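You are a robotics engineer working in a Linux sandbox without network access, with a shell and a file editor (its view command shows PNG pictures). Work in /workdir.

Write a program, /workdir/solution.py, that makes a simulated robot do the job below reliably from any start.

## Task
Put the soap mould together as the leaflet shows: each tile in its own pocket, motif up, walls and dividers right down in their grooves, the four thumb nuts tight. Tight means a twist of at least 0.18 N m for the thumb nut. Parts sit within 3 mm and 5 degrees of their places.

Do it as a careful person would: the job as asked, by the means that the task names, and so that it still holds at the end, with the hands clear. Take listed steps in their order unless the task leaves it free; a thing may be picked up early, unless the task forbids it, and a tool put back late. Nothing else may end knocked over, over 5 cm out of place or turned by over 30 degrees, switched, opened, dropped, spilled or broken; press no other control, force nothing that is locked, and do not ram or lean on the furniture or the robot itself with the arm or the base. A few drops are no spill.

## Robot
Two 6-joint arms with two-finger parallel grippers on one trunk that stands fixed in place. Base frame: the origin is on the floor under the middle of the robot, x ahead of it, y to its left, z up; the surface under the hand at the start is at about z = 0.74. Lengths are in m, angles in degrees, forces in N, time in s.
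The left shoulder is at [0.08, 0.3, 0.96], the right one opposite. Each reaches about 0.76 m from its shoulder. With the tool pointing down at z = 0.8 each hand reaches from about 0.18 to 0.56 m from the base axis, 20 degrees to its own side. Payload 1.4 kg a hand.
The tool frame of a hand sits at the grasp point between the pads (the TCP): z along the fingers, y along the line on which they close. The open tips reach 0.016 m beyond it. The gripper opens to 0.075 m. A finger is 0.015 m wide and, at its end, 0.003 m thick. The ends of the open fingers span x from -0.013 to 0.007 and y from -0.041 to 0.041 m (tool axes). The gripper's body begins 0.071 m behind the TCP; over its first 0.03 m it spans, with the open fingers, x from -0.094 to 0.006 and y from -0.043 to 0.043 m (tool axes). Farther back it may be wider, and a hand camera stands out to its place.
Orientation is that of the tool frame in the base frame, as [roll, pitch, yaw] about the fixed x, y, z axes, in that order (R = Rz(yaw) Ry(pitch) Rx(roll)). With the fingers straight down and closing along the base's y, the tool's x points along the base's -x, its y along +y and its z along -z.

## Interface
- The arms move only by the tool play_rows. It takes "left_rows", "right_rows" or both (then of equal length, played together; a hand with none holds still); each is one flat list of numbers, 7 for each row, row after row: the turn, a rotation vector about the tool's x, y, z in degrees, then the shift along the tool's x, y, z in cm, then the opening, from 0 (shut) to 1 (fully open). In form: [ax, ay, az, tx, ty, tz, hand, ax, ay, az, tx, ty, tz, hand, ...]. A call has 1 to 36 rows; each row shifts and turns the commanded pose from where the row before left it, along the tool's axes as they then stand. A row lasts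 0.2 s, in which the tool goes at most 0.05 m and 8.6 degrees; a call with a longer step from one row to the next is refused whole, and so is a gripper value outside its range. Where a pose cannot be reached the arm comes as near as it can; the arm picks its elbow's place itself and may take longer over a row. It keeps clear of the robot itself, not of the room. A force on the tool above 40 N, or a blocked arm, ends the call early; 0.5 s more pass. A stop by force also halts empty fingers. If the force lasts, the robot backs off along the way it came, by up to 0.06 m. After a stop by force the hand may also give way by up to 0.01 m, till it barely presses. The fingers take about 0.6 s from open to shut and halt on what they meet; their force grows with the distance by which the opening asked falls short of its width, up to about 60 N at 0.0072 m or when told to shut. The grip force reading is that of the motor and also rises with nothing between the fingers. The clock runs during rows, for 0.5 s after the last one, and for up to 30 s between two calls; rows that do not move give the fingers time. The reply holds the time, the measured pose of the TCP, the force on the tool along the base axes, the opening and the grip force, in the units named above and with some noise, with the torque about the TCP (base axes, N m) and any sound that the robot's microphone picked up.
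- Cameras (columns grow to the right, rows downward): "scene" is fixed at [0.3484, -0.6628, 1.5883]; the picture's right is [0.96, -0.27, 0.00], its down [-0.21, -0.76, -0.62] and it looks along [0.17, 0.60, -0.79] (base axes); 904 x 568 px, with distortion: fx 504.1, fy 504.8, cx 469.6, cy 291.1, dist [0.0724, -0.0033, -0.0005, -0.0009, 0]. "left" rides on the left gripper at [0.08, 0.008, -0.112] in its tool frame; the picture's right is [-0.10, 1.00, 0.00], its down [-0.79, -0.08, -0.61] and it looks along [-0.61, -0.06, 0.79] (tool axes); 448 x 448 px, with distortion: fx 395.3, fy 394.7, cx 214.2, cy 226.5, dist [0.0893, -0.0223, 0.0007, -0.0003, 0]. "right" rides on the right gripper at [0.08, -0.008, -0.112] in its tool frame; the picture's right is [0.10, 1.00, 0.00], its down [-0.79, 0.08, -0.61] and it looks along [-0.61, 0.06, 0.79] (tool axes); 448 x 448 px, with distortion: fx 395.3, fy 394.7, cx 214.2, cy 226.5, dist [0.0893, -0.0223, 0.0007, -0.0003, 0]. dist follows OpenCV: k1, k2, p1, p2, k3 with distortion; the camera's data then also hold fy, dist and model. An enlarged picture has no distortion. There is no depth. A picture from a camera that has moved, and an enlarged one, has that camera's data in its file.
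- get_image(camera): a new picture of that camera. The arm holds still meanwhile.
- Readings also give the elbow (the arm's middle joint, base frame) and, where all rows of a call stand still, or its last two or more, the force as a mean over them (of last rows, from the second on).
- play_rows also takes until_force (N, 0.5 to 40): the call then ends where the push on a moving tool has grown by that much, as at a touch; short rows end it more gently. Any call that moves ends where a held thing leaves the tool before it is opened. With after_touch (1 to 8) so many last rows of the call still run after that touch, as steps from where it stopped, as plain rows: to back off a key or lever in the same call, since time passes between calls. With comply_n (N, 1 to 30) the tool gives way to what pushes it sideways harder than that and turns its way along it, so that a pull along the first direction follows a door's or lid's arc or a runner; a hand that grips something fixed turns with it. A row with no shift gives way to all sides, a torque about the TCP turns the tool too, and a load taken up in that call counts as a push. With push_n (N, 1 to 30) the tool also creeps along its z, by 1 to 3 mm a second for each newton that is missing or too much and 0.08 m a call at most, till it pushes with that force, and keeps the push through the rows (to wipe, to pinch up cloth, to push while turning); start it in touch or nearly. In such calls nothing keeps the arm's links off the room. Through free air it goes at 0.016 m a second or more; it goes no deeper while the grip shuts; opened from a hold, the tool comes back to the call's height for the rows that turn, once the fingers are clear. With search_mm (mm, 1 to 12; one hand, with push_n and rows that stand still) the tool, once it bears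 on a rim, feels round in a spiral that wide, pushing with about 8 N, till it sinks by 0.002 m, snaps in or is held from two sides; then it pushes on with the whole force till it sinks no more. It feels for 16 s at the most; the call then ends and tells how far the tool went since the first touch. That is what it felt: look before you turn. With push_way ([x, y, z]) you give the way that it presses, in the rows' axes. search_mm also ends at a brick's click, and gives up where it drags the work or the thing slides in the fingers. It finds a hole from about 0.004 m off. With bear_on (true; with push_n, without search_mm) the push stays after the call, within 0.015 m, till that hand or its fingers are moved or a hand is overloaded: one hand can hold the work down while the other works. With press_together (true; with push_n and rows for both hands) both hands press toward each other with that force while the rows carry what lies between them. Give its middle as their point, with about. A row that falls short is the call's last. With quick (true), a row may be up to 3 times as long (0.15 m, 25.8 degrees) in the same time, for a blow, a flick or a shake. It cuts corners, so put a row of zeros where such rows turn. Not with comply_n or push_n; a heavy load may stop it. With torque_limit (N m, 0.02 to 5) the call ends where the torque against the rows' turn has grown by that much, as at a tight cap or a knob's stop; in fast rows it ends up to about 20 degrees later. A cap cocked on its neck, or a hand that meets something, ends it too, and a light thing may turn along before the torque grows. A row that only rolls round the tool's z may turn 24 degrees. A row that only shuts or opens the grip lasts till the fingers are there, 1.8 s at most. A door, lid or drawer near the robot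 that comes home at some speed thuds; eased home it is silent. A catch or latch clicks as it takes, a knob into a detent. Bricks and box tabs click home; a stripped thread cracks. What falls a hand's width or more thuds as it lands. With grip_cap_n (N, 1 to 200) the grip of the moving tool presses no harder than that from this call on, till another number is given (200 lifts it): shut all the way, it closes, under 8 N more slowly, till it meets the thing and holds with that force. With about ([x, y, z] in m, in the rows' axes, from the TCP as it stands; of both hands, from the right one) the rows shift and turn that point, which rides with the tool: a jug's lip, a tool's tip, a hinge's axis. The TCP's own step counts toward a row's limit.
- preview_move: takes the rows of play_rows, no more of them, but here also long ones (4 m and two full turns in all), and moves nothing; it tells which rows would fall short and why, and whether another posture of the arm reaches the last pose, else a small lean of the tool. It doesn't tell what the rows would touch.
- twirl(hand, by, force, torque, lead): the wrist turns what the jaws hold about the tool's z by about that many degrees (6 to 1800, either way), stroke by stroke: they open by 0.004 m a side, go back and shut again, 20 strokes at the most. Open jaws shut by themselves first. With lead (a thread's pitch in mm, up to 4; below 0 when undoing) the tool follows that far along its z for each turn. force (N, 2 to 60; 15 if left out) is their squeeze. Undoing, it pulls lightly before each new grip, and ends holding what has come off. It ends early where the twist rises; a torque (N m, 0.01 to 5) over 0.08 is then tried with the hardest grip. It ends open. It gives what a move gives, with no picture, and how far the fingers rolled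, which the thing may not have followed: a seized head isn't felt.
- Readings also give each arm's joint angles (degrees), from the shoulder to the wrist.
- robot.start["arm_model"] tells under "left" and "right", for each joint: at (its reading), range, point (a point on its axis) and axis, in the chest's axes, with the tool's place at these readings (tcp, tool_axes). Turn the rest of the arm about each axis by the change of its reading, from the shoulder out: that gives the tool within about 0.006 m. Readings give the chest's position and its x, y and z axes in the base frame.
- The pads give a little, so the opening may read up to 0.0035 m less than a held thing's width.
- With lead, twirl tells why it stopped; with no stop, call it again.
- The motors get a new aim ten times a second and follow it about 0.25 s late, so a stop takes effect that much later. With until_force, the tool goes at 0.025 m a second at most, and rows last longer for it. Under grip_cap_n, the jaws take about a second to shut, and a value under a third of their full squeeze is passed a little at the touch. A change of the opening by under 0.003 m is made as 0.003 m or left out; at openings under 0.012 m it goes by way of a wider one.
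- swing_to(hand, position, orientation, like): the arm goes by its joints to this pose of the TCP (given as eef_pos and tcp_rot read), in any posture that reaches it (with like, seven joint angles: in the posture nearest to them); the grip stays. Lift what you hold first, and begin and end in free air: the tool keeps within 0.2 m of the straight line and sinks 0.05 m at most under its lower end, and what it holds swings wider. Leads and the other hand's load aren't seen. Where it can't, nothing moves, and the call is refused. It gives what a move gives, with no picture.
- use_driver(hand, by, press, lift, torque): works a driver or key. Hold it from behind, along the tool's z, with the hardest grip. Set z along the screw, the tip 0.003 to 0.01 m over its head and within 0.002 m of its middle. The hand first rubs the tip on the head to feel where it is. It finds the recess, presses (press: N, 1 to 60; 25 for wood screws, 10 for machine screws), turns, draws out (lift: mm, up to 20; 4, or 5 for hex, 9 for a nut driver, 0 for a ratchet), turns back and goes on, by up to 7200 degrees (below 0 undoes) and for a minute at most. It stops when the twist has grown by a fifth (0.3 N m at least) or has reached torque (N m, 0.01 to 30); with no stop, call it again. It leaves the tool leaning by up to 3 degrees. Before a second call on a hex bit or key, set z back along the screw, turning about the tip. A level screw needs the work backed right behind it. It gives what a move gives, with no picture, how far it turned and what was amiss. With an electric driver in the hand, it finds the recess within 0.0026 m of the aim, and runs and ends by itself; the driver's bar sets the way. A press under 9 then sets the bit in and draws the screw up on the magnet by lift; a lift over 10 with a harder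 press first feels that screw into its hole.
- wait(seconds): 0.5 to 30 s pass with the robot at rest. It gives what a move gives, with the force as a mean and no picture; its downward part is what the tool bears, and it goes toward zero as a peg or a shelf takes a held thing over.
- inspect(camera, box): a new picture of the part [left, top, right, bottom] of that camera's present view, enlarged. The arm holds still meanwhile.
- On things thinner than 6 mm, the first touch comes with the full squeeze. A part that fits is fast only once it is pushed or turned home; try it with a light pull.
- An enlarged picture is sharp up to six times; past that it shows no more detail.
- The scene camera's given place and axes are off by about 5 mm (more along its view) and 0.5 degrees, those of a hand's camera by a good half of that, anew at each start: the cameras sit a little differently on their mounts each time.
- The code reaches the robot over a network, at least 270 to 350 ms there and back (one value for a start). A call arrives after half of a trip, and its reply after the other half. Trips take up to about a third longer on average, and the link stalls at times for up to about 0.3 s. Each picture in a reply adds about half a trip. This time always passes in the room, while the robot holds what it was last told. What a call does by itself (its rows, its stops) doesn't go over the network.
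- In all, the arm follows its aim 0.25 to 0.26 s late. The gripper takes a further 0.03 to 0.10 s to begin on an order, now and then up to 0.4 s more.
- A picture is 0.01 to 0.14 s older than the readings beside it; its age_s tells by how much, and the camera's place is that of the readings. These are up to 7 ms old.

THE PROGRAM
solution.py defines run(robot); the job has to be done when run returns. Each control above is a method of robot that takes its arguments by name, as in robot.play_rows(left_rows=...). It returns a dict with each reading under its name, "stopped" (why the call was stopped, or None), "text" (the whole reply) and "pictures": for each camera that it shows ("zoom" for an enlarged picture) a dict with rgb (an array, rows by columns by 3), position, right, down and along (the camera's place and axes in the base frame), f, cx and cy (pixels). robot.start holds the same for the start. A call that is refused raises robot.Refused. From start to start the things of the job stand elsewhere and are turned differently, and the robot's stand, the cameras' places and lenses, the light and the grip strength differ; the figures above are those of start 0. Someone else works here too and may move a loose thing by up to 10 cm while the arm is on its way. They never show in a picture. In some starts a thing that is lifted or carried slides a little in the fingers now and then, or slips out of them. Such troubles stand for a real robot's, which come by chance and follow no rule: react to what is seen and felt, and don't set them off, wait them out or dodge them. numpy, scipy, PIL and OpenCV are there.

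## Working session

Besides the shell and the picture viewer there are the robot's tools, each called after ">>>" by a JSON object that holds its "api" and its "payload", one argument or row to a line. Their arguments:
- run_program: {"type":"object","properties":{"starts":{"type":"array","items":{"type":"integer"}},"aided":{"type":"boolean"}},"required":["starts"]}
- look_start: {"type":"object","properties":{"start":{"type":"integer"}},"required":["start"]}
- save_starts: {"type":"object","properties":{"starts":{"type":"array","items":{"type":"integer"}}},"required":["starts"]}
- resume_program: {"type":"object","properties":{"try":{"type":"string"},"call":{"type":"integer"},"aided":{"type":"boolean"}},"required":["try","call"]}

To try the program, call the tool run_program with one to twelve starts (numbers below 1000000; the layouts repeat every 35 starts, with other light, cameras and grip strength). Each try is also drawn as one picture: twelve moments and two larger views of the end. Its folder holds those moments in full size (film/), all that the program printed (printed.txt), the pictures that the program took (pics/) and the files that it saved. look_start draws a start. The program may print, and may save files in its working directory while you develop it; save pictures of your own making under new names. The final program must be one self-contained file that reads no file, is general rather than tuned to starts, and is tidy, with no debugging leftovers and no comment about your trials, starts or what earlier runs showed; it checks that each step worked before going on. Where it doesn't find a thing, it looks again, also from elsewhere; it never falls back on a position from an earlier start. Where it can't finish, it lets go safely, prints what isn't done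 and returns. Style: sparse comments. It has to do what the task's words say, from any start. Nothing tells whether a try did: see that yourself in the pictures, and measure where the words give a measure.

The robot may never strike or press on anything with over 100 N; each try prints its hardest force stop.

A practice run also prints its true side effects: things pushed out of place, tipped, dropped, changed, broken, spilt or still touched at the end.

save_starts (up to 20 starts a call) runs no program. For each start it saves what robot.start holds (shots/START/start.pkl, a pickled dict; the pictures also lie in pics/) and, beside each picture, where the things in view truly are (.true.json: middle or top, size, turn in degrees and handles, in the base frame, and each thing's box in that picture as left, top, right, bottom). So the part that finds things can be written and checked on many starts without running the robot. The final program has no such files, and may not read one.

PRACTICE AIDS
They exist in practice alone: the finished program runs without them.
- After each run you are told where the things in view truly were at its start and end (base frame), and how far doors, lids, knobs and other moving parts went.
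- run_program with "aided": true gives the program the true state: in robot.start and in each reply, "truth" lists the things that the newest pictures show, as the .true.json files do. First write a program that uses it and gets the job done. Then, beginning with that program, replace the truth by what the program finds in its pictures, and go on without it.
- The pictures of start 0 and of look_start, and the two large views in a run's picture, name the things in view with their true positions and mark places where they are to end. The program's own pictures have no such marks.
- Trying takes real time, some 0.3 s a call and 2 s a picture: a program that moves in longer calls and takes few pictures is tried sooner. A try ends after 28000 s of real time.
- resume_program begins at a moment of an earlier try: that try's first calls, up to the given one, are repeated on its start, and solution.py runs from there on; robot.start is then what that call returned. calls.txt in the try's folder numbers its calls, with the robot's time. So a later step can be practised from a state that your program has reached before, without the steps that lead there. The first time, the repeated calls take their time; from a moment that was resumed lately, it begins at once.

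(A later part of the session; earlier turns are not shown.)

```bash
cd /workdir && cat src/70_hands.py
```

```text
# ---------------------------------------------------------------- what the hands do

def spiral(part, T, radius, rows):
    """Poses that circle in on this one; a long part is also turned to and fro."""
    middle, length = (T @ part.T)[:3, 3], part.shape.size[0]
    twist = UP * 1.2 / length * (length > 0.1)
    return [shift(r * np.cos(k), r * np.sin(k)) @ about(middle, twist * r * np.sin(0.6 * k)) @ T
            for r, k in zip(np.linspace(radius, 0, rows), np.arange(rows) * np.pi / 4 + RNG.uniform(0, 6))]


class Hands(Lookout):
    def press(self, arm, poses, force):
        """Lets the tool creep straight down, till it pushes with that force, while it goes through these poses."""
        path = self.rig.reachable(arm, poses + [raised(poses[-1], -0.01)])
        way = arm.read[:3, :3].T @ unit(path.pop()[:3, 3] - path[-1][:3, 3])
        return self.rig.play({arm: path}, push_n=force, push_way=way.tolist())

    def rise(self, arm, height=HOVER):
        """Lifts the tool straight up, as far as the arm can."""
        start = arm.tool.T
        for _ in range(3):
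            risen = arm.tool.T[2, 3] - start[2, 3]
            poses = line(raised(start, risen), raised(start, height), 0.015)
            poses = poses[:np.r_[arm.ease(arm.solve(poses)) > -6 * DEG, False].argmin()]
            if poses and risen < height - 0.007:
                self.rig.follow({arm: self.rig.reachable(arm, poses)})

    def withdraw(self, arms):
        """Takes these hands, all at once, up from the table or back from the other hand, and turns their arms outwards."""
        paths = {}
        for arm in arms:
            q = arm.solve(arm.tool.T @ shift(z=-0.05))
            if arm.tool.T[2, 3] < TABLE + 0.15 or arm.ease(q) < 0:
                q = lifted(arm, arm.q, TABLE + 0.15)
            paths[arm] = self.rig.rows_through(arm, [q, q - (0.25, 0, 0, 0, 0, 0)], 0.02)
        self.rig.follow(paths)

    def approach(self, arm, thing, target, opening):
        """Brings the tool over a pose that is tied to a thing, and corrects it by what the hand's camera shows."""
        self.use(arm)
        hover = lambda: lookout(arm, raised(target(), HOVER), opening, self.around(thing))
        self.swing(arm, hover(), opening)
        for reach in (5, 2, 2):
            self.sight(arm, thing, reach)
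            if gap(arm.tool.T, hover())[0] < 0.003:
                break
            self.rig.move(arm, hover())
        return target()

    def close(self, way):
        arm, part = way.arm, way.part
        self.rig.grip({arm: 0}, grip_cap_n=200)
        if not max(-0.004, -0.6 * way.width) < arm.opening - way.width < 0.002:
            self.rig.grip({arm: way.opening})
            raise Trouble(f'the fingers missed the {part.name}')
        part.attach(arm.tool)
        middle = apply(part.T, UP * part.shape.size[2] / 2)
        across = part.T[:3, :3] @ way.grasp[:3, 1]
        part.T = shift(y=-middle[1]) @ about(middle, np.cross(across, (0, 1, 0))) @ part.T
        arm.held, arm.way, arm.width, arm.tries = part, way, arm.opening, 0

    def release(self, arm, spare=0.004):
        part, arm.held = arm.held, None
        self.rig.grip({arm: arm.width + 0.001 + spare})
        part.attach(None)

    def pick(self, way):
        arm, part, rig = way.arm, way.part, self.rig
        part.handled += 1
        F, size = stance(part)
        depth = size[2] + 0.003 - apply(inverse(F) @ way.pick(), TIPS)[:, 2].min()
        clear = lambda: shift(*depth * stance(part)[0][:3, 2]) @ way.pick()
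        self.approach(arm, part, lambda: raised(clear(), -depth), way.opening)
        T, F = way.pick(), stance(part)[0]
        rig.settle(arm, clear(), 0.001, tries=2)
        rig.move(arm, T, step=0.012)
        rig.settle(arm, T, 0.0012, tries=2)
        if gap(arm.tool.T, T)[0] > 0.004:
            raise Trouble(f'the hand does not get down to the {part.name}')
        in_mould = not gaps(size, np.array([planar(F)[0]]), planar(F)[1], [self.base]).any()
        if propped(part):
            part.T = about(F[:3, 3], F[:3, 0] * way.lean) @ part.T
            rig.move(arm, part.T @ way.grasp, step=0.006)
        self.close(way)
        self.rise(arm, SKIM if part.kind == 'nut' and upright(part) else max(HOVER, in_mould * (ENTRY[part.kind] + 0.01)))

    def put_down(self, arm, goal, blindly=False):
        part = arm.held
        self.swing(arm, raised(goal @ inverse(part.T), 0.06 if blindly else SKIM if part.kind == 'nut' else 0.02))
        if not blindly:
            self.watch([arm], part, 1, mould=False)
        T = goal @ inverse(part.T)
        self.rig.play({arm: self.rig.rows_along(arm, [raised(T, 0.008), raised(T, -0.001)], 0.005)}, until_force=18)
        if not blindly:
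            self.rig.settle(arm, T, 0.002, tries=1)
        self.release(arm, 0.008)
        part.T = flat(*part.T[:2, 3], 0, 0) @ shift(*-goal[:2, 3]) @ goal
        self.rise(arm)
        if part.kind == 'nut' and goal[2, 2] < 0.9:
            self.lose(part)
            self.search()
        else:
            part.T = stance(part)[0] if part.kind == 'nut' else part.T
            self.sight(arm, part)

    def hand_over(self, give, take, meeting):
        giver, taker, part, rig = give.arm, take.arm, give.part, self.rig
        self.pick(give)
        self.swing(giver, meeting @ give.grasp)
        self.swing(taker, part.world @ take.grasp @ shift(z=-0.05), take.opening)
        for doubt, back in ((1, 0.025), (0.5, 0)):
            self.watch([giver, taker], part, doubt, mould=False)
            rig.settle(taker, part.world @ take.grasp @ shift(z=-back), 0.0012, tries=2)
        self.close(take)
        giver.held = None
        rig.grip({giver: give.opening})
        rig.move(giver, giver.tool.T @ shift(z=-0.05))
        self.park(giver)

    def misfit(self, part, where):
        """How far the corners of the part's underside are beside their places, and how high the lowest and the highest are."""
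        points = corners(part.shape.hull[0])[::2] * (part.kind != 'nut')
        off = apply(inverse(self.base.world @ where) @ part.world, points) - points
        return abs(off[:, :2]).max(), off[:, 2].min(), off[:, 2].max()

    def seated(self, part, where):
        aside, low, high = self.misfit(part, where)
        return aside < 0.004 and low < 0.0035 and high < min(0.55 * ENTRY[part.kind], 0.005)

    def fix(self, part, slot, where):
        slot.part, part.parent, part.T = part, self.base, where.copy()

    def holding(self, arm, where, height):
        """The tool's pose that has its part that high over a place, as level as the arm's reach allows."""
        goal = self.base.world @ where
        tilt = np.cross(UP, (inverse(goal) @ arm.held.world)[:3, 2])
        return arm.first_reached([raised(goal @ pose(turn(share * tilt)) @ inverse(arm.held.T), height) for share in (0, 0.3, 0.6, 1)])

    def vet(self, arm, view):
        """Makes sure by its grooves and slots that the part in the hand is the one that it was taken for, and the right way round."""
        part, crosses = arm.held, [t for t in self.parts if t.kind == 'cross divider']
        outer = max(crosses, key=lambda t: gap(t.world, self.rack.world)[0])
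        if turn_round(view, part, self.things) or part.kind == 'long divider' and mistaken(view, part, outer, self.around(part)):
            arm.way.grasp, arm.way.attitude = inverse(part.T), part.world[:3, :3]
            raise Trouble(f'the {part.name} in the hand does not suit its place')

    def place(self, arm, slot, where):
        """Sets a part over its place while both cameras watch, dips it till it enters, and then works it home."""
        rig, part, entry = self.rig, arm.held, ENTRY[slot.kind]
        tool_at = functools.partial(self.holding, arm, where)
        self.use(arm)
        self.swing(arm, arm.first_reached([tool_at(entry + height) for height in (0.012, 0.008, 0.005)]))
        arms = [arm] + [rig.other(arm)] * self.observe(rig.other(arm), self.base.world @ where, part)
        self.vet(arm, self.watch(arms, part, 1)[-1])
        for height in (0.008, 0.005, 0.005):
            rig.follow({arm: rig.way_in(arm, tool_at(entry + height))})
            self.watch(arms, part, 0.5)
            if self.misfit(part, where)[0] < 0.0015:
                break
        if part.name != slot.name:
            raise Trouble(f'the tile in the hand turns out to be {part.name}')
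        dips = pushes = 0
        reached = np.inf
        while not self.seated(part, where):
            aside, low, high = self.misfit(part, where)
            entered = aside < 0.004 and high < entry - (0.0015 if high - low < 0.005 else 0.01)
            nearly = dips + pushes > 2 and aside < 0.004 and low < 0.0035 and high < entry
            if entered and pushes > 3 and high < entry / 2 or part.kind == 'tile' and nearly:
                break
            if dips > 10 or pushes > 5 or arm.pivoted() > 25 * DEG:
                raise Trouble(f'the {part.name} does not go home')
            if entered and high < reached - 0.004:
                depth = entry - 0.014 if high > entry - 0.008 > 0.03 else -0.002
                rig.play({arm: rig.rows_along(arm, [tool_at(depth)], 0.005)}, until_force=18)
                reached = high
            elif entered:
                pushes += 1
                self.press(arm, spiral(part, tool_at((low + high) / 2), min(0.001 * pushes, 0.003), 16), 8)
            elif part.kind == 'tile' and aside < 0.004 and dips % 3:
                level = lambda T: flat(*T[:2, 3], 0, yaw_of(T))
                self.press(arm, spiral(part, level(self.base.world @ where) @ inverse(level(part.world)) @ arm.tool.T, 0.005, 32), 6)
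                dips += 1
            else:
                if dips:
                    rig.trim(arm, 0.7, low < entry + 0.0015)
                over, under = tool_at(entry + 0.003), tool_at(entry - 0.005)
                dip = line(over, under, 0.003) + spiral(part, under, 0.003, 20 * (dips % 3 == 2))
                rig.play({arm: rig.way_in(arm, over) + rig.reachable(arm, dip)})
                dips, reached = dips + 1, np.inf
            self.watch(arms, part, 0.6)
        self.release(arm, 0.003)
        part.T = raised(self.base.world @ where, max(self.misfit(part, where)[1] - 0.004, 0) / 2)
        self.rise(arm)
        part.attach(self.base)
        self.watch(arms, part, 0.6)
        if not self.seated(part, where):
            part.attach(None)
            raise Trouble(f'the {part.name} does not sit right')
        self.fix(part, slot, where)

    def follow_nut(self, arm, nut):
        """Fits the mould, with the nut on its stud, to a new picture."""
        mould, before = [self.base] + self.riders(self.base), nut.T
        view = self.rig.look(arm)
        for k in (1, 3):
            priors = {nut: spread((0, 0, 1), 0), self.base: on_table(3 * k, 1.2 * k), arm.tool: spread(0.7, 0.15)}
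            fit = Fit([view], mould, priors, self.things, spacing=3)
            if fit.search([self.base, arm.tool], mould, 4000 * k).search([nut], [nut], 100).refine().support()[0] > 0.48:
                arm.keep_fix()
                nut.T = before
                return
            fit.undo()
        self.lose(self.base)
        raise Trouble('the mould is not where it was')

    def tighten(self, slot):
        """Spins a nut most of the way down with a light grip, then turns it with the full grip till it resists."""
        rig, nut = self.rig, slot.part
        nut.handled += 1
        arm, tilt, first, last, entry = strokes(rig.arms, nut)
        turning = lambda a, b, step: rig.reachable(arm, [raised(nut_pose(nut, yaw, tilt), (yaw - a) * PITCH if yaw <= a else 0.012)
                                                         for yaw in np.linspace(a, b, int(abs(a - b) / step) + 2)])
        twist = lambda: rig.reply[arm.name + '_moment'][2]
        self.use(arm)
        self.swing(arm, raised(nut_pose(nut, entry, tilt), HOVER), 0.042)
        self.follow_nut(arm, nut)
        rig.move(arm, raised(nut_pose(nut, entry, tilt), 0.015), nut_pose(nut, entry, tilt), step=0.012)
        start, idle = entry, [0.1]
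        for _ in range(int(11 * 2 * np.pi / (first - last)) + 3):
            if gap(arm.tool.T, nut_pose(nut, start, tilt))[0] > 0.025:
                raise Trouble('a finger has caught on the mould')
            rig.settle(arm, nut_pose(nut, start, tilt), 0.0018, 0, tries=1)
            rig.settle(arm, nut_pose(nut, start, tilt), 0.0035, 0, tries=1)
            if gap(arm.tool.T, nut_pose(nut, start, tilt))[0] > 0.006:
                raise Trouble('the fingers do not get round the nut')
            arm.asked, yaw = 0, last
            spinning = nut.T[2, 3] + (last - start) * PITCH > NUT_SEAT + 0.0004
            if spinning:
                stroke = turning(start, last, 13 * DEG)
                stopped = rig.play({arm: stroke[:1] * 2 + stroke}, quick=True, grip_cap_n=12)
                idle.append(twist())
            else:
                rig.grip({arm: 0}, grip_cap_n=200)
                ends = np.linspace(start, last, int((start - last) / (40 * DEG)) + 2)
                for begin, yaw in zip(ends, ends[1:]):
                    stopped = rig.play({arm: turning(begin, yaw, 5 * DEG)[1:]}, onward=True, torque_limit=0.45)
                    slot.tight = 'torque' in (stopped or '') or twist() > max(np.median(idle), 0.1) + 0.26
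                    if slot.tight or stopped:
                        break
            if stopped:
                yaw = last + (yaw_of(arm.tool.T @ inverse(nut_pose(nut, last, tilt))) + 0.3) % (2 * np.pi) - 0.3
            elif arm.opening < 0.018:
                slot.part, slot.tight = None, False
                self.lose(nut)
                raise Trouble('the nut is not on its stud')
            nut.T[2, 3] = NUT_SEAT if stopped else max(nut.T[2, 3] + (yaw - start) * PITCH, NUT_SEAT)
            start = entry if slot.tight else first
            if stopped or not spinning:
                rig.grip({arm: 0.042})
            arm.asked = 0.042
            rig.follow({arm: turning(yaw, start, 22 * DEG)}, onward=True, quick=True)
            if slot.tight:
                return self.rise(arm)
            self.follow_nut(arm, nut)
        raise Trouble('a nut does not get tight')

    def slide(self, arm, thing, touch, move, hook):
        """Moves a thing along the table with the shut fingertips, which either press on it or reach behind it."""
        rig = self.rig
        thing.handled += 1
        T = self.approach(arm, thing, lambda: thing.world @ touch, 0)
        rig.move(arm, raised(T, HOVER), raised(T, 0.002), step=0.012)
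        tips = apply(T, TIPS).mean(0)
        pull = apply(move, tips) - tips
        if hook:
            rig.move(arm, shift(*pull + 0.012 * unit(pull)) @ T, step=0.008)
            rig.move(arm, shift(*pull) @ T, step=0.008)
        else:
            self.press(arm, [T] * 5 + line(T, shift(*pull + 0.005 * unit(pull)) @ T, 0.008), 8 if thing is self.rack else 5)
        thing.T = move @ thing.T
        self.rise(arm)
        if grounded(thing):
            self.sight(arm, thing, 12)
        else:
            self.lose(thing)
            self.search()

    def drag_base(self, target):
        """Pinches a stud, or if need be a nut, with each hand and takes the base as far towards the target as there is a way."""
        rig, base = self.rig, self.base
        height = max([0.062] + [t.T[2, 3] + t.shape.size[2] + 0.002 for t in self.riders(base) if t.kind != 'nut'])
        for (nuts, opening), share in itertools.product(((False, 0.026), (True, 0.042)), (1, 0.6, 0.3)):
            goal = between(base.world, target, share)
            studs = [np.r_[slot.poses[0][:2, 3], height] for slot in self.steps[-1] if nuts or not slot.part]
            grips = base_drag(rig.arms, base, goal, studs, opening, self.around(base, *self.riders(base)))
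            if grips:
                break
        else:
            return
        for slot in self.steps[-1]:
            slot.tight &= not any(np.allclose(slot.poses[0][:2, 3], stud[:2]) for stud, _ in grips.values())
        self.use(rig.left)
        planned = base.world
        at = lambda arm, B: shift(*apply(B, grips[arm][0]) - apply(planned, grips[arm][0])) @ grips[arm][1]
        for arm in rig.arms:
            self.swing(arm, raised(at(arm, base.world), 0.045), opening)
            self.sight(arm, base)
        for rise in (0.033, 0):
            rig.follow({arm: rig.rows_along(arm, [raised(at(arm, base.world), rise)], 0.012) for arm in rig.arms})
        rig.grip({arm: 0 for arm in rig.arms}, grip_cap_n=15)
        if not all(0.002 < arm.opening < opening - 0.015 for arm in rig.arms):
            raise Trouble('the fingers missed a stud')
        way = line(base.world, goal, 0.009, 3 * DEG)
        base.T = goal
        for poses in (way, [goal] * 2, [goal] * 2):
            rig.follow({arm: rig.reachable(arm, [at(arm, B) for B in poses]) for arm in rig.arms})
            if all(gap(arm.tool.T, at(arm, goal))[0] < 0.004 for arm in rig.arms):
                break
        rig.grip({arm: opening for arm in rig.arms})
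        rig.follow({arm: rig.rows_along(arm, [raised(at(arm, goal), 0.045)], 0.015) for arm in rig.arms})
        self.sight(rig.right, base, 10)
```

```bash
cd /workdir && cat src/80_job.py
```

```text
# ---------------------------------------------------------------- the job

EASY, AWKWARD = 5, 14


class Job(Hands):
    def goals(self, slot):
        return [self.base.world @ where for where in slot.poses]

    def nearest_first(self, thing):
        return sorted(self.rig.arms, key=lambda arm: np.linalg.norm(thing.world[:3, 3] - arm.foot))

    def anywhere(self, arms, part):
        return lambda spots, yaws: awkwardness(arms, part.kind, spots, yaws, 0.46)

    def relocate(self, part, cost_of, ghosts=(), suits=lambda goal: True):
        """Moves a part to a free place on the table, if there is a way."""
        goals = free_places(part, self.things + list(ghosts), self.outline, cost_of)
        for batch in (goals[:4], goals[4:12], goals[12:]):
            batch = list(filter(suits, batch))
            for arm in self.nearest_first(part) if batch else ():
                way = plan(arm, part, self.things, batch, 0.012)
                if way and way.cost < 2 * AWKWARD:
                    self.pick(way)
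                    self.put_down(arm, way.goal)
                    return True
        return False

    def clear_away(self, parts, ghosts):
        """Moves parts out of the way of these shapes, and if possible also out of the rack's way."""
        lane = complex(*self.rack.world[:2, 3]) - np.linspace(0.05, 0.2, 4)[:, None]
        for part in parts:
            reach = self.anywhere(self.nearest_first(part)[:1], part)
            if not self.relocate(part, lambda spots, yaws: reach(spots, yaws) + 3 * (abs(spots - lane).min(0) < 0.11), ghosts):
                return False
        return True

    def shove(self, thing, cost_of):
        """Slides a thing to a place where it costs less, if there is a way."""
        riders, ways = self.riders(thing), []
        for arm in self.rig.arms:
            for points, hook in contacts(arm, thing, riders):
                if hook or not (riders and ways):
                    way = slide_plan(arm, thing, riders, points, hook, self.things, self.outline, functools.partial(cost_of, arm))
                    ways += [(way[0] + (not hook) * (50 if riders else 15) + 2 * whim(thing), arm, hook, *way[1:])] if way else []
        for _, arm, hook, touch, move, blockers in sorted(ways, key=lambda way: way[0]):
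            ghosts = [Thing(t.kind, between(t.world, move @ t.world, s)) for t in [thing] + riders for s in (0.33, 0.67, 1)]
            if self.clear_away(blockers, ghosts):
                self.slide(arm, thing, touch, move, hook)
                return True
        return False

    def draw_near(self, part):
        """Slides a part that is hard to take, or the rack that it stands in, to a better place, if there is a way."""
        wanted = self.riders(self.rack) if part.parent else [part]
        limit = EASY if part.parent or grounded(part) and stance(part)[1][2] < 0.02 else 3 * AWKWARD
        if all(any((way := plan(arm, t, self.things)) and way.cost < limit for arm in self.nearest_first(t)) for t in wanted):
            return False
        reach = 0.47 if part.parent or grounded(part) else 0.62
        return self.shove(part.chain()[-1], lambda arm, moves, turns: sum(
            awkwardness([arm], t.kind, planar(t.world)[0] + moves, yaw_of(t.world) + turns, reach) for t in wanted))

    def stand_up(self, nut):
        """Sets a nut down more upright than it lies, or at least in the open, if there is a way."""
        now = np.arccos(np.clip(nut.world[2, 2], -1, 1)) / DEG
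        level, spins = Thing('nut', stance(nut)[0]), [flat(0, 0, 0, a * DEG) for a in range(0, 180, 30 if now > 150 else 180)]
        places = {arm: free_places(level, self.around(nut), self.outline, self.anywhere([arm], nut), 0)[::2] for arm in self.nearest_first(nut)}
        for incline, arm in itertools.product([a for a in (0, 10, 20, 90, 100, 110) if a < now - 25] + [now], places):
            goals = [T @ nut_rest(incline * DEG) @ spin for T in places[arm] for spin in spins]
            way = goals and plan(arm, nut, self.things, goals, 0.012)
            if way and way.cost < 2 * AWKWARD:
                self.pick(way)
                self.put_down(arm, way.goal)
                return True
        return False

    def return_rack(self):
        while self.rack_home is not None and self.rack in self.things and self.rack.handled < 12:
            off, askew = planar(self.rack.T)[0] - planar(self.rack_home)[0], wrap(yaw_of(self.rack.T) - yaw_of(self.rack_home), np.pi)
            cost_of = lambda arm, moves, turns: (abs(off + moves) / 0.005) ** 2 + ((askew + turns) / (3.2 * DEG)) ** 2
            if cost_of(None, 0, 0) < 40 or not self.shove(self.rack, cost_of):
                return

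    def arrange(self):
        """Takes the base to where the arms reach all that is left to do, and moves the nuts that the mould would shut in."""
        for attempt in range(6):
            needs = []
            for slot in [s for s in self.slots if not s.done]:
                sides = {self.nearest_first(t)[0] for t in self.loose() if t.name == slot.name and slot.kind != 'nut'}
                needs.append((slot, {arm: 12 * bool(sides and arm not in sides) for arm in self.rig.arms}))
            target, blockers = base_target(self.base, needs, self.around(self.base, *self.riders(self.base)), self.outline)
            mould = [Thing('base', target)] + [Thing(slot.kind, target @ slot.poses[0]) for slot in self.slots]
            for nut in [t for t in self.loose() if t.kind == 'nut' and t not in blockers]:
                ways = (plan(arm, nut, mould + [t for t in self.loose() if t.kind == 'nut']) for arm in self.nearest_first(nut))
                blockers += [nut] * (not any(way and way.cost < EASY for way in ways))
            ghosts = [Thing('base', between(self.base.world, target, share)) for share in (0.33, 0.67, 1)]
            stuck = [part for part in blockers if not self.clear_away([part], ghosts)]
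            if attempt > 3 or not any(self.draw_near(part) for part in stuck):
                if gap(target, self.base.world)[0] < 1e-6:
                    return
                self.drag_base(target)

    def make_room(self, part):
        """Takes the mould away from a part that lies too close beside it, and that part into the open."""
        before, self.arranged = Thing('base', self.base.world), None
        target, blockers = base_target(self.base, [], self.around(self.base, *self.riders(self.base)), self.outline, [part])
        beside = box_distance(apply(inverse(before.world), stance(part)[0][None, :3, 3]), before.shape.hull)[0] > 0
        if beside and gap(target, before.world)[0] > 1e-6 and self.clear_away(blockers, [Thing('base', target)]):
            self.drag_base(target)
            self.clear_away([part], [before])

    def deliver(self, arm, slots):
        """Puts the part in this hand into one of the slots, or else down on the table."""
        def easiest(goals):
            poses = np.array(goals).reshape(-1, 4, 4) @ inverse(part.T)
            cost = strain(arm, poses, ENTRY[part.kind] + 0.008, 4 * DEG) + 0.3 * abs(arm.solve(poses) - arm.q).max(1) ** 2
            cost += [max(0.002 - clearance(T, hand_points(arm.width + 0.004), self.around(part), table=False), 0) / 0.0005 for T in poses]
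            return (cost + 0.05 * np.arange(len(poses))).argmin() if np.isfinite(cost).any() else None

        part = arm.held
        arm.tries += 1
        options = [(slot, where) for slot in slots if slot.name == part.name for where in slot.poses]
        if options and arm.tries <= 3 and arm.pivoted() < 25 * DEG:
            i = easiest([self.base.world @ where for _, where in options])
            if i is not None:
                return self.place(arm, *options[i])
        for blindly in (False, True)[arm.tries > 5:]:
            part.T = inverse(arm.way.grasp) if blindly else part.T
            lying = Thing(part.kind, pose(arm.way.attitude, part.world[:3, 3]))
            goals = free_places(lying, self.around(part), self.outline, self.anywhere([arm], part))
            i = easiest(goals)
            if i is not None:
                return self.put_down(arm, goals[i], blindly)
        raise Trouble(f'there is no place for the {part.name}')

    def bring(self, part, slot):
        """Makes a part ready for a slot that it cannot be taken straight to; tells whether there was a way."""
        entry, goals = ENTRY[slot.kind], self.goals(slot)
        if self.draw_near(part):
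            return True
        if part.kind == 'nut' and not upright(part):
            return self.stand_up(part)
        ways = [way for way in (plan(arm, part, self.things) for arm in self.rig.arms) if way]
        if upright(part) and 'divider' not in part.kind:
            for arm in self.rig.arms if ways else ():
                suits = lambda goal: (way := plan(arm, part, self.things, goals, entry, at=goal)) and way.cost < AWKWARD - 3
                if plan(arm, part, self.things, goals, entry, offered=True) and self.relocate(part, self.anywhere([arm], part), suits=suits):
                    return True
            return False
        for to_table in (False, True):
            for giver in [way.arm for way in ways]:
                taker = self.rig.other(giver)
                if to_table:
                    standing = Thing(part.kind, shift(0.4, 0, TABLE))
                    goals = free_places(standing, self.around(part), self.outline, self.anywhere([taker], part))[:6]
                way = goals and handover(giver, taker, part, self.things, goals, entry)
                if way:
                    self.hand_over(*way)
                    return True
        return False

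    def fill(self, slots):
        """Takes up a part for one of these slots, or does what is needed before that."""
        pairs = [(slot, part) for slot in slots for part in self.loose() if part.name == slot.name]
        for nut in [t for t in self.loose() if t.fallen and t.kind == 'nut']:
            self.scrutinise(nut)
        strays = [t for t in self.loose() if t.parent is None and not grounded(t)]
        if strays:
            top = max(strays, key=lambda t: stance(t)[0][2, 3])
            if all(part is not top for _, part in pairs):
                if self.relocate(top, self.anywhere(self.nearest_first(top)[:1], top)) or self.draw_near(top):
                    return
            pairs = [(slot, part) for slot, part in pairs if part is top] or pairs
        if not pairs:
            self.search()
            if any(t.name == slot.name for t in self.loose() for slot in slots):
                return
            raise Trouble(f'the {slots[0].name} is nowhere to be seen')
        best = None
        for rank in (0, 1):
            for slot, part in pairs:
                if upright(part) and not (best and best.cost < EASY):
                    way = plan(self.nearest_first(part)[rank], part, self.things, self.goals(slot), ENTRY[slot.kind])
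                    best = way if way and (not best or way.cost < best.cost) else best
        if not best or best.cost > AWKWARD:
            pairs.sort(key=lambda pair: np.linalg.norm(pair[1].world[:3, 3] - self.nearest_first(pair[1])[0].foot))
            if any(self.bring(part, slot) for slot, part in pairs):
                return
            if not best:
                self.make_room(pairs[0][1])
                raise Trouble(f'no hand can bring the {pairs[0][1].name} to its place')
        elif (best.cost > EASY or best.part.parent) and self.draw_near(best.part):
            return
        self.pick(best)

    def adopt(self):
        """Counts parts that turn out to lie in their places."""
        for slot, part in itertools.product(self.due(), self.loose()):
            for where in slot.poses:
                if not slot.part and part.parent is None and part.name == slot.name:
                    aside, low, _ = self.misfit(part, where)
                    if self.seated(part, where) or part.kind == 'nut' and upright(part) and aside < 0.009 and low < 0.006:
                        self.fix(part, slot, where)

    def advance(self):
        """Does the next thing that is due, and tells whether there was any."""
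        self.adopt()
        due, holding = self.due(), [arm for arm in self.rig.arms if arm.held]
        if not due:
            return False
        if self.base not in self.things:
            self.search()
            if self.base not in self.things:
                raise Trouble('the base is nowhere to be seen')
        elif holding:
            self.deliver(holding[0], [slot for slot in due if not slot.part])
        elif self.arranged is None or gap(self.arranged, self.base.world)[0] > 0.03:
            self.arrange()
            self.arranged = self.base.world
        elif any(slot.part for slot in due):
            self.tighten(next(slot for slot in due if slot.part))
        else:
            if all(t.parent is self.base for t in self.parts if 'divider' in t.kind):
                self.return_rack()
            self.fill(due)
        return True

    def recover(self, looking=True):
        """Gets the hands clear after a trouble, and looks at what has changed."""
        rig = self.rig
        for arm in rig.arms:
            part = arm.held
            if part and (arm.opening < 0.6 * arm.width or part.parent is not arm.tool):
                arm.held = None
                if part.parent is arm.tool:
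                    self.lose(part)
            if not arm.held and arm.asked == 0 and arm.opening > 0.002:
                rig.grip({arm: arm.opening + 0.008})
            if not arm.held and arm.tool.T[2, 3] < TABLE + 0.15 and self.alarm is None:
                self.alarm = arm.tool.T[:3, 3]
        if apart(rig.left.body(), rig.right.body()) < 0.03:
            self.withdraw([arm for arm in rig.arms if not arm.held])
        for arm in sorted(rig.arms, key=lambda arm: bool(arm.held)):
            if arm.tool.T[2, 3] < TABLE + 0.15:
                self.rise(arm, HOVER + (ENTRY[arm.held.kind] if arm.held else 0))
            if rig.other(arm).held and not arm.held:
                self.park(arm)
        if looking and self.outline is None:
            self.prepare()
        elif looking and self.alarm is not None:
            self.search()

    def finish(self, troubled):
        """Puts down what is still held, and takes the hands away."""
        for _ in range(8):
            try:
                if troubled:
                    self.recover(looking=False)
                for arm in sorted(self.rig.arms, key=lambda arm: not arm.held):
                    if arm.held:
                        self.deliver(arm, [])
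                    self.park(arm)
                return
            except Exception as trouble:
                print('Trouble:', trouble)
                troubled = True

    def work(self):
        troubled, troubles = True, []
        for _ in range(300):
            try:
                if troubled:
                    self.recover()
                    troubled = False
                if not self.advance():
                    break
            except Exception as trouble:
                print('Trouble:', trouble)
                progress = [(slot.done, slot.part.T[2, 3]) for slot in self.slots if slot.part]
                troubled, troubles = True, [past for past in troubles if past[0] == progress] + [(progress, str(trouble))]
                if len(troubles) > 20 or troubles.count(troubles[-1]) > (3 if 'nowhere' in str(trouble) else 7):
                    break
        self.finish(troubled)
        left = [slot.name + ' is not ' + ('tight' if slot.part else 'in its place') for slot in self.slots if not slot.done]
        print('Not done: ' + '; '.join(left) if left else 'The mould is put together.')


def run(robot):
    Job(robot).work()
```

```bash
cd /workdir && grep -n "^def \|^class " src/40_plan.py src/50_find.py && sed -n '/^def examine/,/^def [a-z]*[^e](/p' src/50_find.py | head -60 && sed -n '/^def find_base/,/^def find_rack/p' src/50_find.py && cat dev/q62.py
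```

```text
src/40_plan.py:3:def grid(*ranges, step):
src/40_plan.py:8:def hull_points(box, step, margin):
src/40_plan.py:14:def gripper_points():
src/40_plan.py:35:def hand_points(opening, held=None):
src/40_plan.py:43:def box_distance(points, boxes):
src/40_plan.py:48:def clearance(T, cloud, things, enough=0.012, table=True):
src/40_plan.py:64:def apart(some, others):
src/40_plan.py:69:def in_sight(eye, points, things):
src/40_plan.py:74:def viewpoints(arm, target, distances, slopes=(25, 85), count=3000):
src/40_plan.py:88:def overlooks(arm, targets, distances):
src/40_plan.py:101:def coverage(cameras):
src/40_plan.py:112:def lifted(arm, q, height, aside=0j):
src/40_plan.py:124:def lookout(arm, T, opening, things):
src/40_plan.py:136:def low_road(arm, goal, things, outline):
src/40_plan.py:164:def route(arm, start, goal, things):
src/40_plan.py:204:def tip_pose(yaw, tilt, point, depth=0.0):
src/40_plan.py:211:def nut_rest(incline):
src/40_plan.py:217:def stance(thing):
src/40_plan.py:228:def upright(thing):
src/40_plan.py:232:def propped(thing):
src/40_plan.py:238:def grasps_of(kind, height, fallen):
src/40_plan.py:251:def off_deck(poses, margin):
src/40_plan.py:261:def strain(arm, poses, rise, slack=0.0):
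src/40_plan.py:270:def whim(part, count=None):
src/40_plan.py:275:def leaning(W, grasps, lean):
src/40_plan.py:282:class Plan:
src/40_plan.py:291:def plans(arm, part, things, goals=None, entry=0.0, at=None, offered=False):
src/40_plan.py:346:def plan(*arguments, **options):
src/40_plan.py:356:def handover(giver, taker, part, things, goals, entry):
src/40_plan.py:385:class Slot:
src/40_plan.py:401:def leaflet():
src/40_plan.py:413:def nut_pose(nut, yaw, tilt):
src/40_plan.py:417:def strokes(arms, nut):
src/40_plan.py:439:def planar(T):
src/40_plan.py:443:def footprint(thing):
src/40_plan.py:448:def gaps(size, spots, yaws, things):
src/40_plan.py:457:def border(things):
src/40_plan.py:463:def overhang(outline, size, spots, yaws):
src/40_plan.py:469:def awkwardness(arms, kind, spots, yaws, limit=0.48):
src/40_plan.py:476:def trouble_of_moving(things):
src/40_plan.py:480:def base_target(base, needs, things, outline, shunned=()):
src/40_plan.py:501:def base_drag(arms, base, target, studs, opening, things):
src/40_plan.py:521:def free_places(part, things, outline, cost_of, cost_of_turning=0.4):
src/40_plan.py:535:def touching(arm, points, count):
src/40_plan.py:546:def contacts(arm, thing, riders):
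src/40_plan.py:564:def trailing(lever, radius, pulls):
src/40_plan.py:571:def slide_plan(arm, thing, riders, points, hook, things, outline, cost_of):
src/50_find.py:13:def likeness(rgb, kind):
src/50_find.py:24:def brass(view):
src/50_find.py:30:class Face:
src/50_find.py:52:class Rest(Face):
src/50_find.py:80:def frames_of(x, y, origins):
src/50_find.py:86:def likeliest(found, count):
src/50_find.py:99:def rating(views, face, frames, blur=2.0):
src/50_find.py:104:def candidates(views, rests, count):
src/50_find.py:118:def room_at(points, things):
src/50_find.py:122:def edges_in_space(views, kind, known):
src/50_find.py:145:def tilted_candidates(views, kind, known, count):
src/50_find.py:163:def near_table(outline, points):
src/50_find.py:167:def brass_spots(views, known, outline, count):
src/50_find.py:183:def sliding(thing, mm, degrees):
src/50_find.py:191:def grounded(thing):
src/50_find.py:196:def lay_flat(thing):
src/50_find.py:204:def inner_points(thing):
src/50_find.py:209:def overlap(a, b, share=0.06):
src/50_find.py:213:def possible(thing, others):
src/50_find.py:220:def surface(thing):
src/50_find.py:230:def showing(view, points, things):
src/50_find.py:235:def colours_at(views, points, things):
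src/50_find.py:240:def shade(views, points, kind, things=()):
src/50_find.py:245:def halo(views, middle, things):
src/50_find.py:251:def tint(views, tile, things):
src/50_find.py:265:def best_views(views, thing, count=4):
src/50_find.py:271:def coloured(views, thing, others):
src/50_find.py:277:def examine(views, thing, prior, others, riders=(), closely=True):
src/50_find.py:292:def shift_along(views, thing, others, riders=()):
src/50_find.py:305:def flipped(thing, axis):
src/50_find.py:309:def orient(views, thing, prior, others, axis):
src/50_find.py:321:def markings(view, part, others):
src/50_find.py:330:def broadside(view, part):
src/50_find.py:334:def mistaken(view, part, twin, others):
src/50_find.py:345:def turn_round(view, part, others):
src/50_find.py:356:def tumble(views, nut, others, closely=False):
src/50_find.py:366:def find_base(views, base, riders, known, within=np.inf):
src/50_find.py:383:def find_rack(views, rack, dividers, known, missing):
src/50_find.py:418:def find_at(views, part, T, prior, known):
src/50_find.py:427:def detect(views, wanted, known, outline, fallen):
def examine(views, thing, prior, others, riders=(), closely=True):
    """Fits a thing to the views that show it best, each of which may be a little off, and tells how well they bear it out."""
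    views = best_views(views, thing)
    cameras = {view.camera: view.doubt for view in views}
    play = {t: SLOT_PLAY for t in riders if closely and thing.kind == 'rack'}
    fit = Fit(views, [thing, *riders], {thing: prior, **cameras, **play}, others, spacing=4)
    fit.search([thing, *cameras] if len(views) == 1 else [thing], count=800)
    for node in [*cameras, *play] if closely else ():
        fit.search([node], count=300)
    support, points = fit.refine((4.0, 3.0, 2.0, 1.5)).support()
    for camera in cameras:
        camera.T = fit.start[camera]
    return support * points / (points + 3)


def shift_along(views, thing, others, riders=()):
    """Moves a long part, or the base with what is on it, along itself to where its ends and notches match best."""
    start, steps, scores = thing.T, np.arange(-5, 5)[:, None], {}
    for middle in np.arange(-100, 101, 10) if riders or thing.shape.size[0] > 0.15 > thing.shape.size[1] else ():
        thing.T = start @ shift(middle * MM)
        edges = [Edges(view, [thing, *riders], [*others, *riders], 4) for view in views]
        values = sum(e.locate({thing: np.eye(6, 1) * MM}).score(steps, 2.0) for e in edges if len(e.owner)) + 0 * steps[:, 0]
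        scores.update(zip(middle + steps[:, 0], values))
    best = max(scores, key=lambda d: scores[d] * (1.08 if abs(d) < 5 else 1), default=0)
    thing.T = start @ shift(best * MM * (abs(best) >= 5))
    return abs(best) >= 5


def flipped(thing, axis):
def find_base(views, base, riders, known, within=np.inf):
    """Moves the base to its likeliest place within that distance, and tells how well the views bear that out."""
    before, poses, options = base.T, candidates(views, [Rest('base')], 6) + [base.T] * bool(riders), []
    for rider in {t.kind: t for t in riders if t.kind in ('long wall', 'bar')}.values():
        likes = candidates(views, [Rest(rider.kind, height=rider.T[2, 3])], 4)
        poses += [T @ flat(0, 0, 0, yaw) @ inverse(rider.T) for T in likes for yaw in (0, np.pi)]
    for T in [T for T in poses if gap(T, before)[0] < within]:
        base.T = T @ flat(0, 0, 0, np.pi * (T[:3, 0] @ before[:3, 0] < 0))
        shown = max(len(showing(view, surface(base), [])) for view in views)
        options.append((examine(views, base, on_table(3, 2), known, riders, False) * min(shown / 10, 1), base.T))
    value, base.T = max(options, key=lambda option: option[0], default=(0, before))
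    if riders:
        shift_along(best_views(views, base), base, known, riders)
        return examine(views, base, on_table(1.5, 1), known, riders)
    return orient(views, base, on_table(1.5, 1), known, 2) if value > 0.4 else 0


def find_rack(views, rack, dividers, known, missing):
from replay import *
d='/workdir/runs/065_start255'
def pic(f):
    p=json.load(open(f[:-3]+'json')); p['rgb']=cv2.imread(f)[...,::-1].copy(); return p
L,R=Arm('left'),Arm('right')
S=camera_pose(pic(d+'/pics/000_scene.png')); print(S[:3,3])
points=grid((0.32, 0.68), (-0.17, 0.17), (TABLE, TABLE), step=0.04)
rest=lambda o,l: np.array([-o,l,104-l,76,90,-2*max(o-40,0)])*DEG
seen=lambda q: in_sight(S[:3,3],points,L.limbs(q)+hand_things(L.truly(q),WIDEST)).mean()
for l in (10,45): print(l,[(o,round(seen(rest(o,l)),2)) for o in (80,60,40,15,-10,-40)])
order=sorted((40, 60, 80, 15, -10, -40), key=lambda a: abs(a - 40) / 400 - seen(rest(a,10)))
for o,f in zip(order,sorted(glob.glob(d+'/pics/*zoom.png'))):
    for a,q in ((L,rest(o,10)),(R,rest(40,10))): a.q=q; a.opening=WIDEST; a.take(a.forward(q))
    p=pic(f); view=View(p,Node(camera_pose(p)),L.body()+R.body(),spread((3,3,12),.3)); b=Thing('base',np.eye(4))
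    v=find_base([view],b,[],[]); print(o,'%.2f'%v,xy(b.T),len(showing(view,surface(b),[])))
print('all layouts')
for s in range(35):
    S=camera_pose(pickle.load(open(f'/workdir/shots/{s}/start.pkl','rb'))['pictures']['scene']); L=Arm('left' if S[1,3]>0 else 'right')
    print(s,S[:3,3],[round(max(seen(rest(o,10)) for o in (80,60,40,15,-10,-40)),2),round(max(seen(rest(o,45)) for o in (40,15,-10,-40)),2)],end='; ')
```

```bash
cd /workdir && sed -n 99,116p src/50_find.py && sed -n 220,276p src/50_find.py && sed -n 305,320p src/50_find.py && sed -n 112,203p src/40_plan.py && sed -n 413,438p src/40_plan.py
```

```text
def rating(views, face, frames, blur=2.0):
    value, share = sum((face.rate(view, frames, blur) for view in views), np.zeros((2, len(frames))))
    return value / (share + 0.7)


def candidates(views, rests, count):
    """The likeliest poses of a thing that lies level."""
    found = []
    for rest in rests:
        frames = [np.zeros((0, 4, 4))]
        for view in views:
            guesses = rest.guesses(view)
            value, share = rest.rate(view, guesses)
            frames.append(guesses[np.argsort(-value / (share + 0.3))[:60]])
        frames = np.vstack(frames)
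        found += zip(rating(views, rest, frames), frames @ rest.T)
    return likeliest(sorted(found, key=lambda option: -option[0]), count)

def surface(thing):
    """A ring of points on whichever face is uppermost."""
    W, size = thing.world, thing.shape.size
    if thing.kind == 'nut' and not upright(thing):
        return apply(W, NUT_HEAD + 0.007 * CIRCLE @ np.eye(2, 3))
    axis = abs(W[2, :3]).argmax()
    ring = np.roll(np.c_[np.full(24, 0.5 * np.sign(W[2, axis])), 0.35 * CIRCLE], axis, 1)
    return apply(W, ring * size + UP * size[2] / 2) + UP * 0.0005


def showing(view, points, things):
    uv = view.project(points)
    return uv[view.inside(uv) & in_sight(view.camera.world[:3, 3], points, [*things, *view.screens])]


def colours_at(views, points, things):
    pixels = [view.rgb[view.nearest(showing(view, points, things))] for view in views]
    return np.vstack([np.zeros((0, 3))] + pixels)


def shade(views, points, kind, things=()):
    """How well the points match a kind's colour where the views show them."""
    return np.r_[0, likeness(colours_at(views, points, things), kind)].mean()


def halo(views, middle, things):
    """How much of the nuts' colour the views show round this point, beyond the size of a nut."""
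    rgb = [colours_at([view], middle + 0.019 * CIRCLE @ view.camera.world[:3, :2].T, ()) for view in views if len(showing(view, middle[None], things))]
    return np.r_[0, likeness(np.vstack([np.zeros((0, 3))] + rgb), 'nut')].mean()


def tint(views, tile, things):
    """The votes of a tile's pixels for each of the hues. The sides count too, since glare may wash out the top."""
    half, rgb = tile.shape.size / 2, [np.zeros((0, 3))]
    for axis, side in itertools.product(range(3), (1, -1)):
        face = grid(*[(side * (h + 0.0005),) * 2 if a == axis else (0.005 - h, h - 0.005) for a, h in enumerate(half)], step=0.007)
        face = apply(tile.world, face + UP * half[2])
        facing = [view for view in views if unit(view.camera.world[:3, 3] - face[0]) @ tile.world[:3, axis] * side > 0.25]
        rgb.append(colours_at(facing, face, things))
    rgb = np.vstack(rgb)
    chroma = rgb @ np.exp(2j * np.pi / 3 * np.arange(3))
    weight = abs(chroma) * np.where(rgb.max(1) < 245, 1, 0.03) * (1 - likeness(rgb, 'base'))
    return weight @ np.exp(-0.5 * (wrap(np.angle(chroma)[:, None] - np.radians(list(HUES.values()))) / (14 * DEG)) ** 2)


def best_views(views, thing, count=4):
    points = surface(thing)
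    worth = [len(showing(v, points, [])) * v.f[0] / np.linalg.norm(v.camera.world[:3, 3] - points.mean(0)) for v in views]
    return [views[i] for i in np.argsort(worth)[::-1][:count] if worth[i] > 0]


def coloured(views, thing, others):
    """Whether the views show a thing's colour on it; only by that does a tile differ from an empty pocket."""
    own, wood = (shade(best_views(views, thing), surface(thing), kind, others) for kind in (thing.kind, 'base'))
    return own > 0.25 and (grounded(thing) or own > {'tile': wood + 0.1, 'nut': 0.4}.get(thing.kind, 0))


def flipped(thing, axis):
    return thing.T @ about(UP * thing.shape.size[2] / 2, np.eye(3)[axis] * np.pi)


def orient(views, thing, prior, others, axis):
    """Like examine, but also tries the thing the other way round."""
    options = []
    for T in (thing.T, flipped(thing, axis)):
        thing.T = T
        value = examine(views, thing, prior, others)
        stripe = apply(thing.world, grid((-0.04, 0.04), (-0.098, -0.096), (0.0201, 0.0201), step=0.004))
        options.append((value + (shade(views, stripe, 'stripe', others) if thing.kind == 'base' else 0), value, thing.T))
    _, value, thing.T = max(options, key=lambda option: option[0])
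    return value


def lifted(arm, q, height, aside=0j):
    """A posture with the tool at least that high and that far aside, leaning outwards as far as the reach asks for."""
    T = arm.truly(q)
    if T[2, 3] >= height and not aside:
        return q
    T[:3, 3] += aside.real, aside.imag, max(height - T[2, 3], 0)
    across = np.cross(unit((T[:3, 3] - arm.foot) * (1, 1, 0)), UP)
    leans = np.r_[0:60:3, -3:-30:-3] * DEG
    postures = arm.solve([about(T[:3, 3], across * lean) @ T for lean in leans])
    return postures[(np.minimum(arm.ease(postures), min(arm.ease(q), 3 * DEG)) - 0.02 * abs(leans)).argmax()]


def lookout(arm, T, opening, things):
    """A free pose near this one that the arm reaches, and from which the robot's deck does not hide what is under the hand."""
    spot, out = np.r_[T[0, 3] - 0.03, T[1, 3], TABLE], unit((T[:3, 3] - arm.foot) * (1, 1, 0))
    leans = [np.array([0, a, 0]) for a in range(0, 31, 5)] + [np.cross(out, UP) * a for a in (2, 4, 7, 10)]
    poses = np.array([raised(about(T[:3, 3], lean * DEG) @ T, rise) for rise in (0, 0.025, 0.05) for lean in sorted(leans, key=np.linalg.norm)])
    room = lambda pose_: clearance(pose_, hand_points(opening), things, 0.008)
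    for pose_, ease in zip(poses, arm.ease(arm.solve(poses))):
        if ease > 0 and in_sight((pose_ @ arm.camera.T)[:3, 3], spot[None], [])[0] and min(map(room, line(T, pose_, 0.02))) > room(T) - 0.002:
            return pose_
    return T


def low_road(arm, goal, things, outline):
    """Postures that take a nut, which rolls far if it falls, just over the table and away from its edges to where it has to rise."""
    cloud, poses = hand_points(arm.opening, arm.held), arm.truly(np.linspace(arm.q, goal, 9))
    start = raised(poses[0], TABLE + SKIM - apply(poses[0], cloud[:, :3])[:, 2].min())
    climb, whole = max(poses[-1, 2, 3] - start[2, 3], 0), np.unwrap([yaw_of(T @ inverse(start)) for T in poses])[-1]
    if gap(start, poses[0])[0] > 0.015 or (poses[-1] @ inverse(start))[2, 2] < 0.95:
        return []
    first, last, count = planar(start)[0], planar(poses[-1])[0], 1500
    scatter = lambda *radii: RNG.uniform(*radii, count) * np.exp(2j * np.pi * RNG.random(count))
    foot = last + ((first - last) * RNG.random(count) ** 2 + scatter(0.05, 0.22)) * (climb > 0.02)
    spots = np.c_[np.full(count, first), (first + foot) / 2 + scatter(0, 0.2), foot, foot, np.full(count, last)]
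    yaws = whole * np.c_[np.zeros(count), np.sort(np.minimum(RNG.uniform(0, 1.5, (count, 2)), 1))[:, (0, 1, 1)], np.ones(count)]
    spots[0, :4], yaws[0, :4] = first, 0
    exposure = 0.1 + np.exp((outline.real.min() - spots.real) / 0.1)
    lengths = abs(np.diff(spots)) + 0.1 * abs(np.diff(yaws)) + (0, 0, climb, 0)
    risk = (lengths * (exposure[:, 1:] + exposure[:, :-1])) @ (2 * SKIM + climb * np.array([0, 0, 0.5, 1]))
    room = clearance(start, cloud, things)
    free = lambda poses: all(clearance(T, cloud, things) > min(SKIM, room + 0.25 * gap(T, start)[0]) - 0.002 for T in poses)
    for i in itertools.takewhile(bool, np.argsort(risk)):
        bends = [flat(spot.real, spot.imag, 0, yaw) @ shift(-first.real, -first.imag) @ start for spot, yaw in zip(spots[i, 1:3], yaws[i, 1:3])]
        if free(bends):
            way = line(start, bends[0], 0.015, 8 * DEG) + line(*bends, 0.015, 8 * DEG)
            postures = arm.solve(way)
            if arm.ease(postures).min() > 0 and abs(np.diff(postures, axis=0, prepend=[arm.q])).max() < 20 * DEG and free(RNG.permutation(way)):
                return list(postures)
    return []


def route(arm, start, goal, things):
    """Postures that lead to the goal over everything; what is carried stays low, if need be by a detour."""
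    cloud, ends = hand_points(max(arm.asked, arm.opening), arm.held), arm.truly(np.array([start, goal]))
    if gap(*ends)[0] < 0.015 and abs(goal - start).max() < 10 * DEG:
        return [goal]
    rooms, best = [clearance(T, cloud, things) for T in ends], (np.inf, [goal])
    detours = np.r_[0, np.outer((0.05, 0.1), np.exp(1j * np.pi / 4 * np.arange(8))).ravel()[:16 * bool(arm.held)]]
    for height, aside in itertools.product((0.05, 0.065, 0.08, 0.1, 0.125, 0.15, 0.18, 0.21, 0.25), detours):
        cost = least = height + 0.25 * abs(aside)
        if least < best[0]:
            up, down = (lifted(arm, q, TABLE + height) for q in (start, goal))
            middle = lifted(arm, (up + down) / 2, 0, aside)
            x, y = arm.truly(middle)[:2, 3]
            if aside and (arm.ease(middle) < 0 or not 0.24 < x < 0.6 or abs(y) > 0.52):
                continue
            way = [start, up, middle, down, goal]
            fine = [np.linspace(a, b, int(abs(b - a) @ (0.5, 0.5, 0.4, 0.3, 0.3, 0.2) / 0.012) + 2) for a, b in zip(way, way[1:])]
            for T in RNG.permutation(arm.truly(np.vstack(fine))):
                wanted = min(0.015, *(room + 0.25 * gap(T, end)[0] - 0.002 for room, end in zip(rooms, ends)))
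                cost = max(cost, least + (20 if arm.held else 80) * (wanted - clearance(T, cloud, things, 0.015)))
                if cost > best[0]:
                    break
            else:
                best = cost, [q for q, last in zip(way[1:], way) if abs(q - last).max() > 1e-6]
    return best[1]


# ---------------------------------------------------------------- taking parts and giving them to their places

# For each kind: the fingertips' height over its underside, their places along it, and how far the tool may lean across it.
GRIPS = {'tile': (7, (0, 8, 16), 0), 'long wall': (29, (0, 14, 45, 60), 24), 'end wall': (31, (0, 15, 30), 20),
         'long divider': (33, (0, 14, 45), 4), 'cross divider': (33, (18, 32, 45), 4), 'bar': (2, (0, 15, 30, 50), 0),
         'nut': (3.2, (0,), 0)}
# How far a part travels straight down into its place.
ENTRY = {'tile': 0.0054, 'long wall': 0.071, 'end wall': 0.05, 'long divider': 0.05, 'cross divider': 0.05, 'bar': 0.021,
         'nut': 0.0046}
HOVER, SKIM = 0.03, 0.011
TIPS = corners([(-0.005, 0.0065), (-0.0024, 0.0024), (0.0155, 0.0155)])


def nut_pose(nut, yaw, tilt):
    return tip_pose(yaw, tilt, nut.world[:3, 3] + UP * GRIPS['nut'][0] * MM, 0.006)


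def strokes(arms, nut):
    """The arm and tilt that turn a nut farthest in one stroke; the headings at which strokes begin and end, and the hand comes down."""
    options = []
    for arm, tilt, bend in itertools.product(arms, np.array([0, 8, 15, 22, 30, 36]) * DEG, (8 * DEG, 14 * DEG)):
        yaws = np.angle(planar(nut.world)[0] - complex(*arm.foot[:2])) + np.arange(150, -150, -3) * DEG
        poses = np.array([nut_pose(nut, yaw, tilt) for yaw in yaws])
        q = arm.solve([poses, raised(poses, HOVER)])
        on, over = arm.ease(q)
        good = (on > 4 * DEG) & (q[0, :, 2] > STRAIGHTEST + bend) & off_deck(poses, 0.003)
        for fine, run in itertools.groupby(range(len(yaws)), good.__getitem__):
            run = list(run)
            entry = max(run[:len(run) // 2 + 1], key=lambda i: min(over[i], 5 * DEG))
            if fine and len(run) > 10 and over[entry] > -2 * DEG:
                worth = 3 * DEG * len(run) - 1.5 * tilt + 6 * bend + 0.3 * whim(nut)
                options.append((worth, arm, tilt, yaws[run[0]], yaws[run[-1]], yaws[entry]))
    if not options:
        raise Trouble('no hand can turn a nut there')
    return max(options, key=lambda option: option[0])[1:]


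# ---------------------------------------------------------------- moving things about on the table (places are complex numbers)
```

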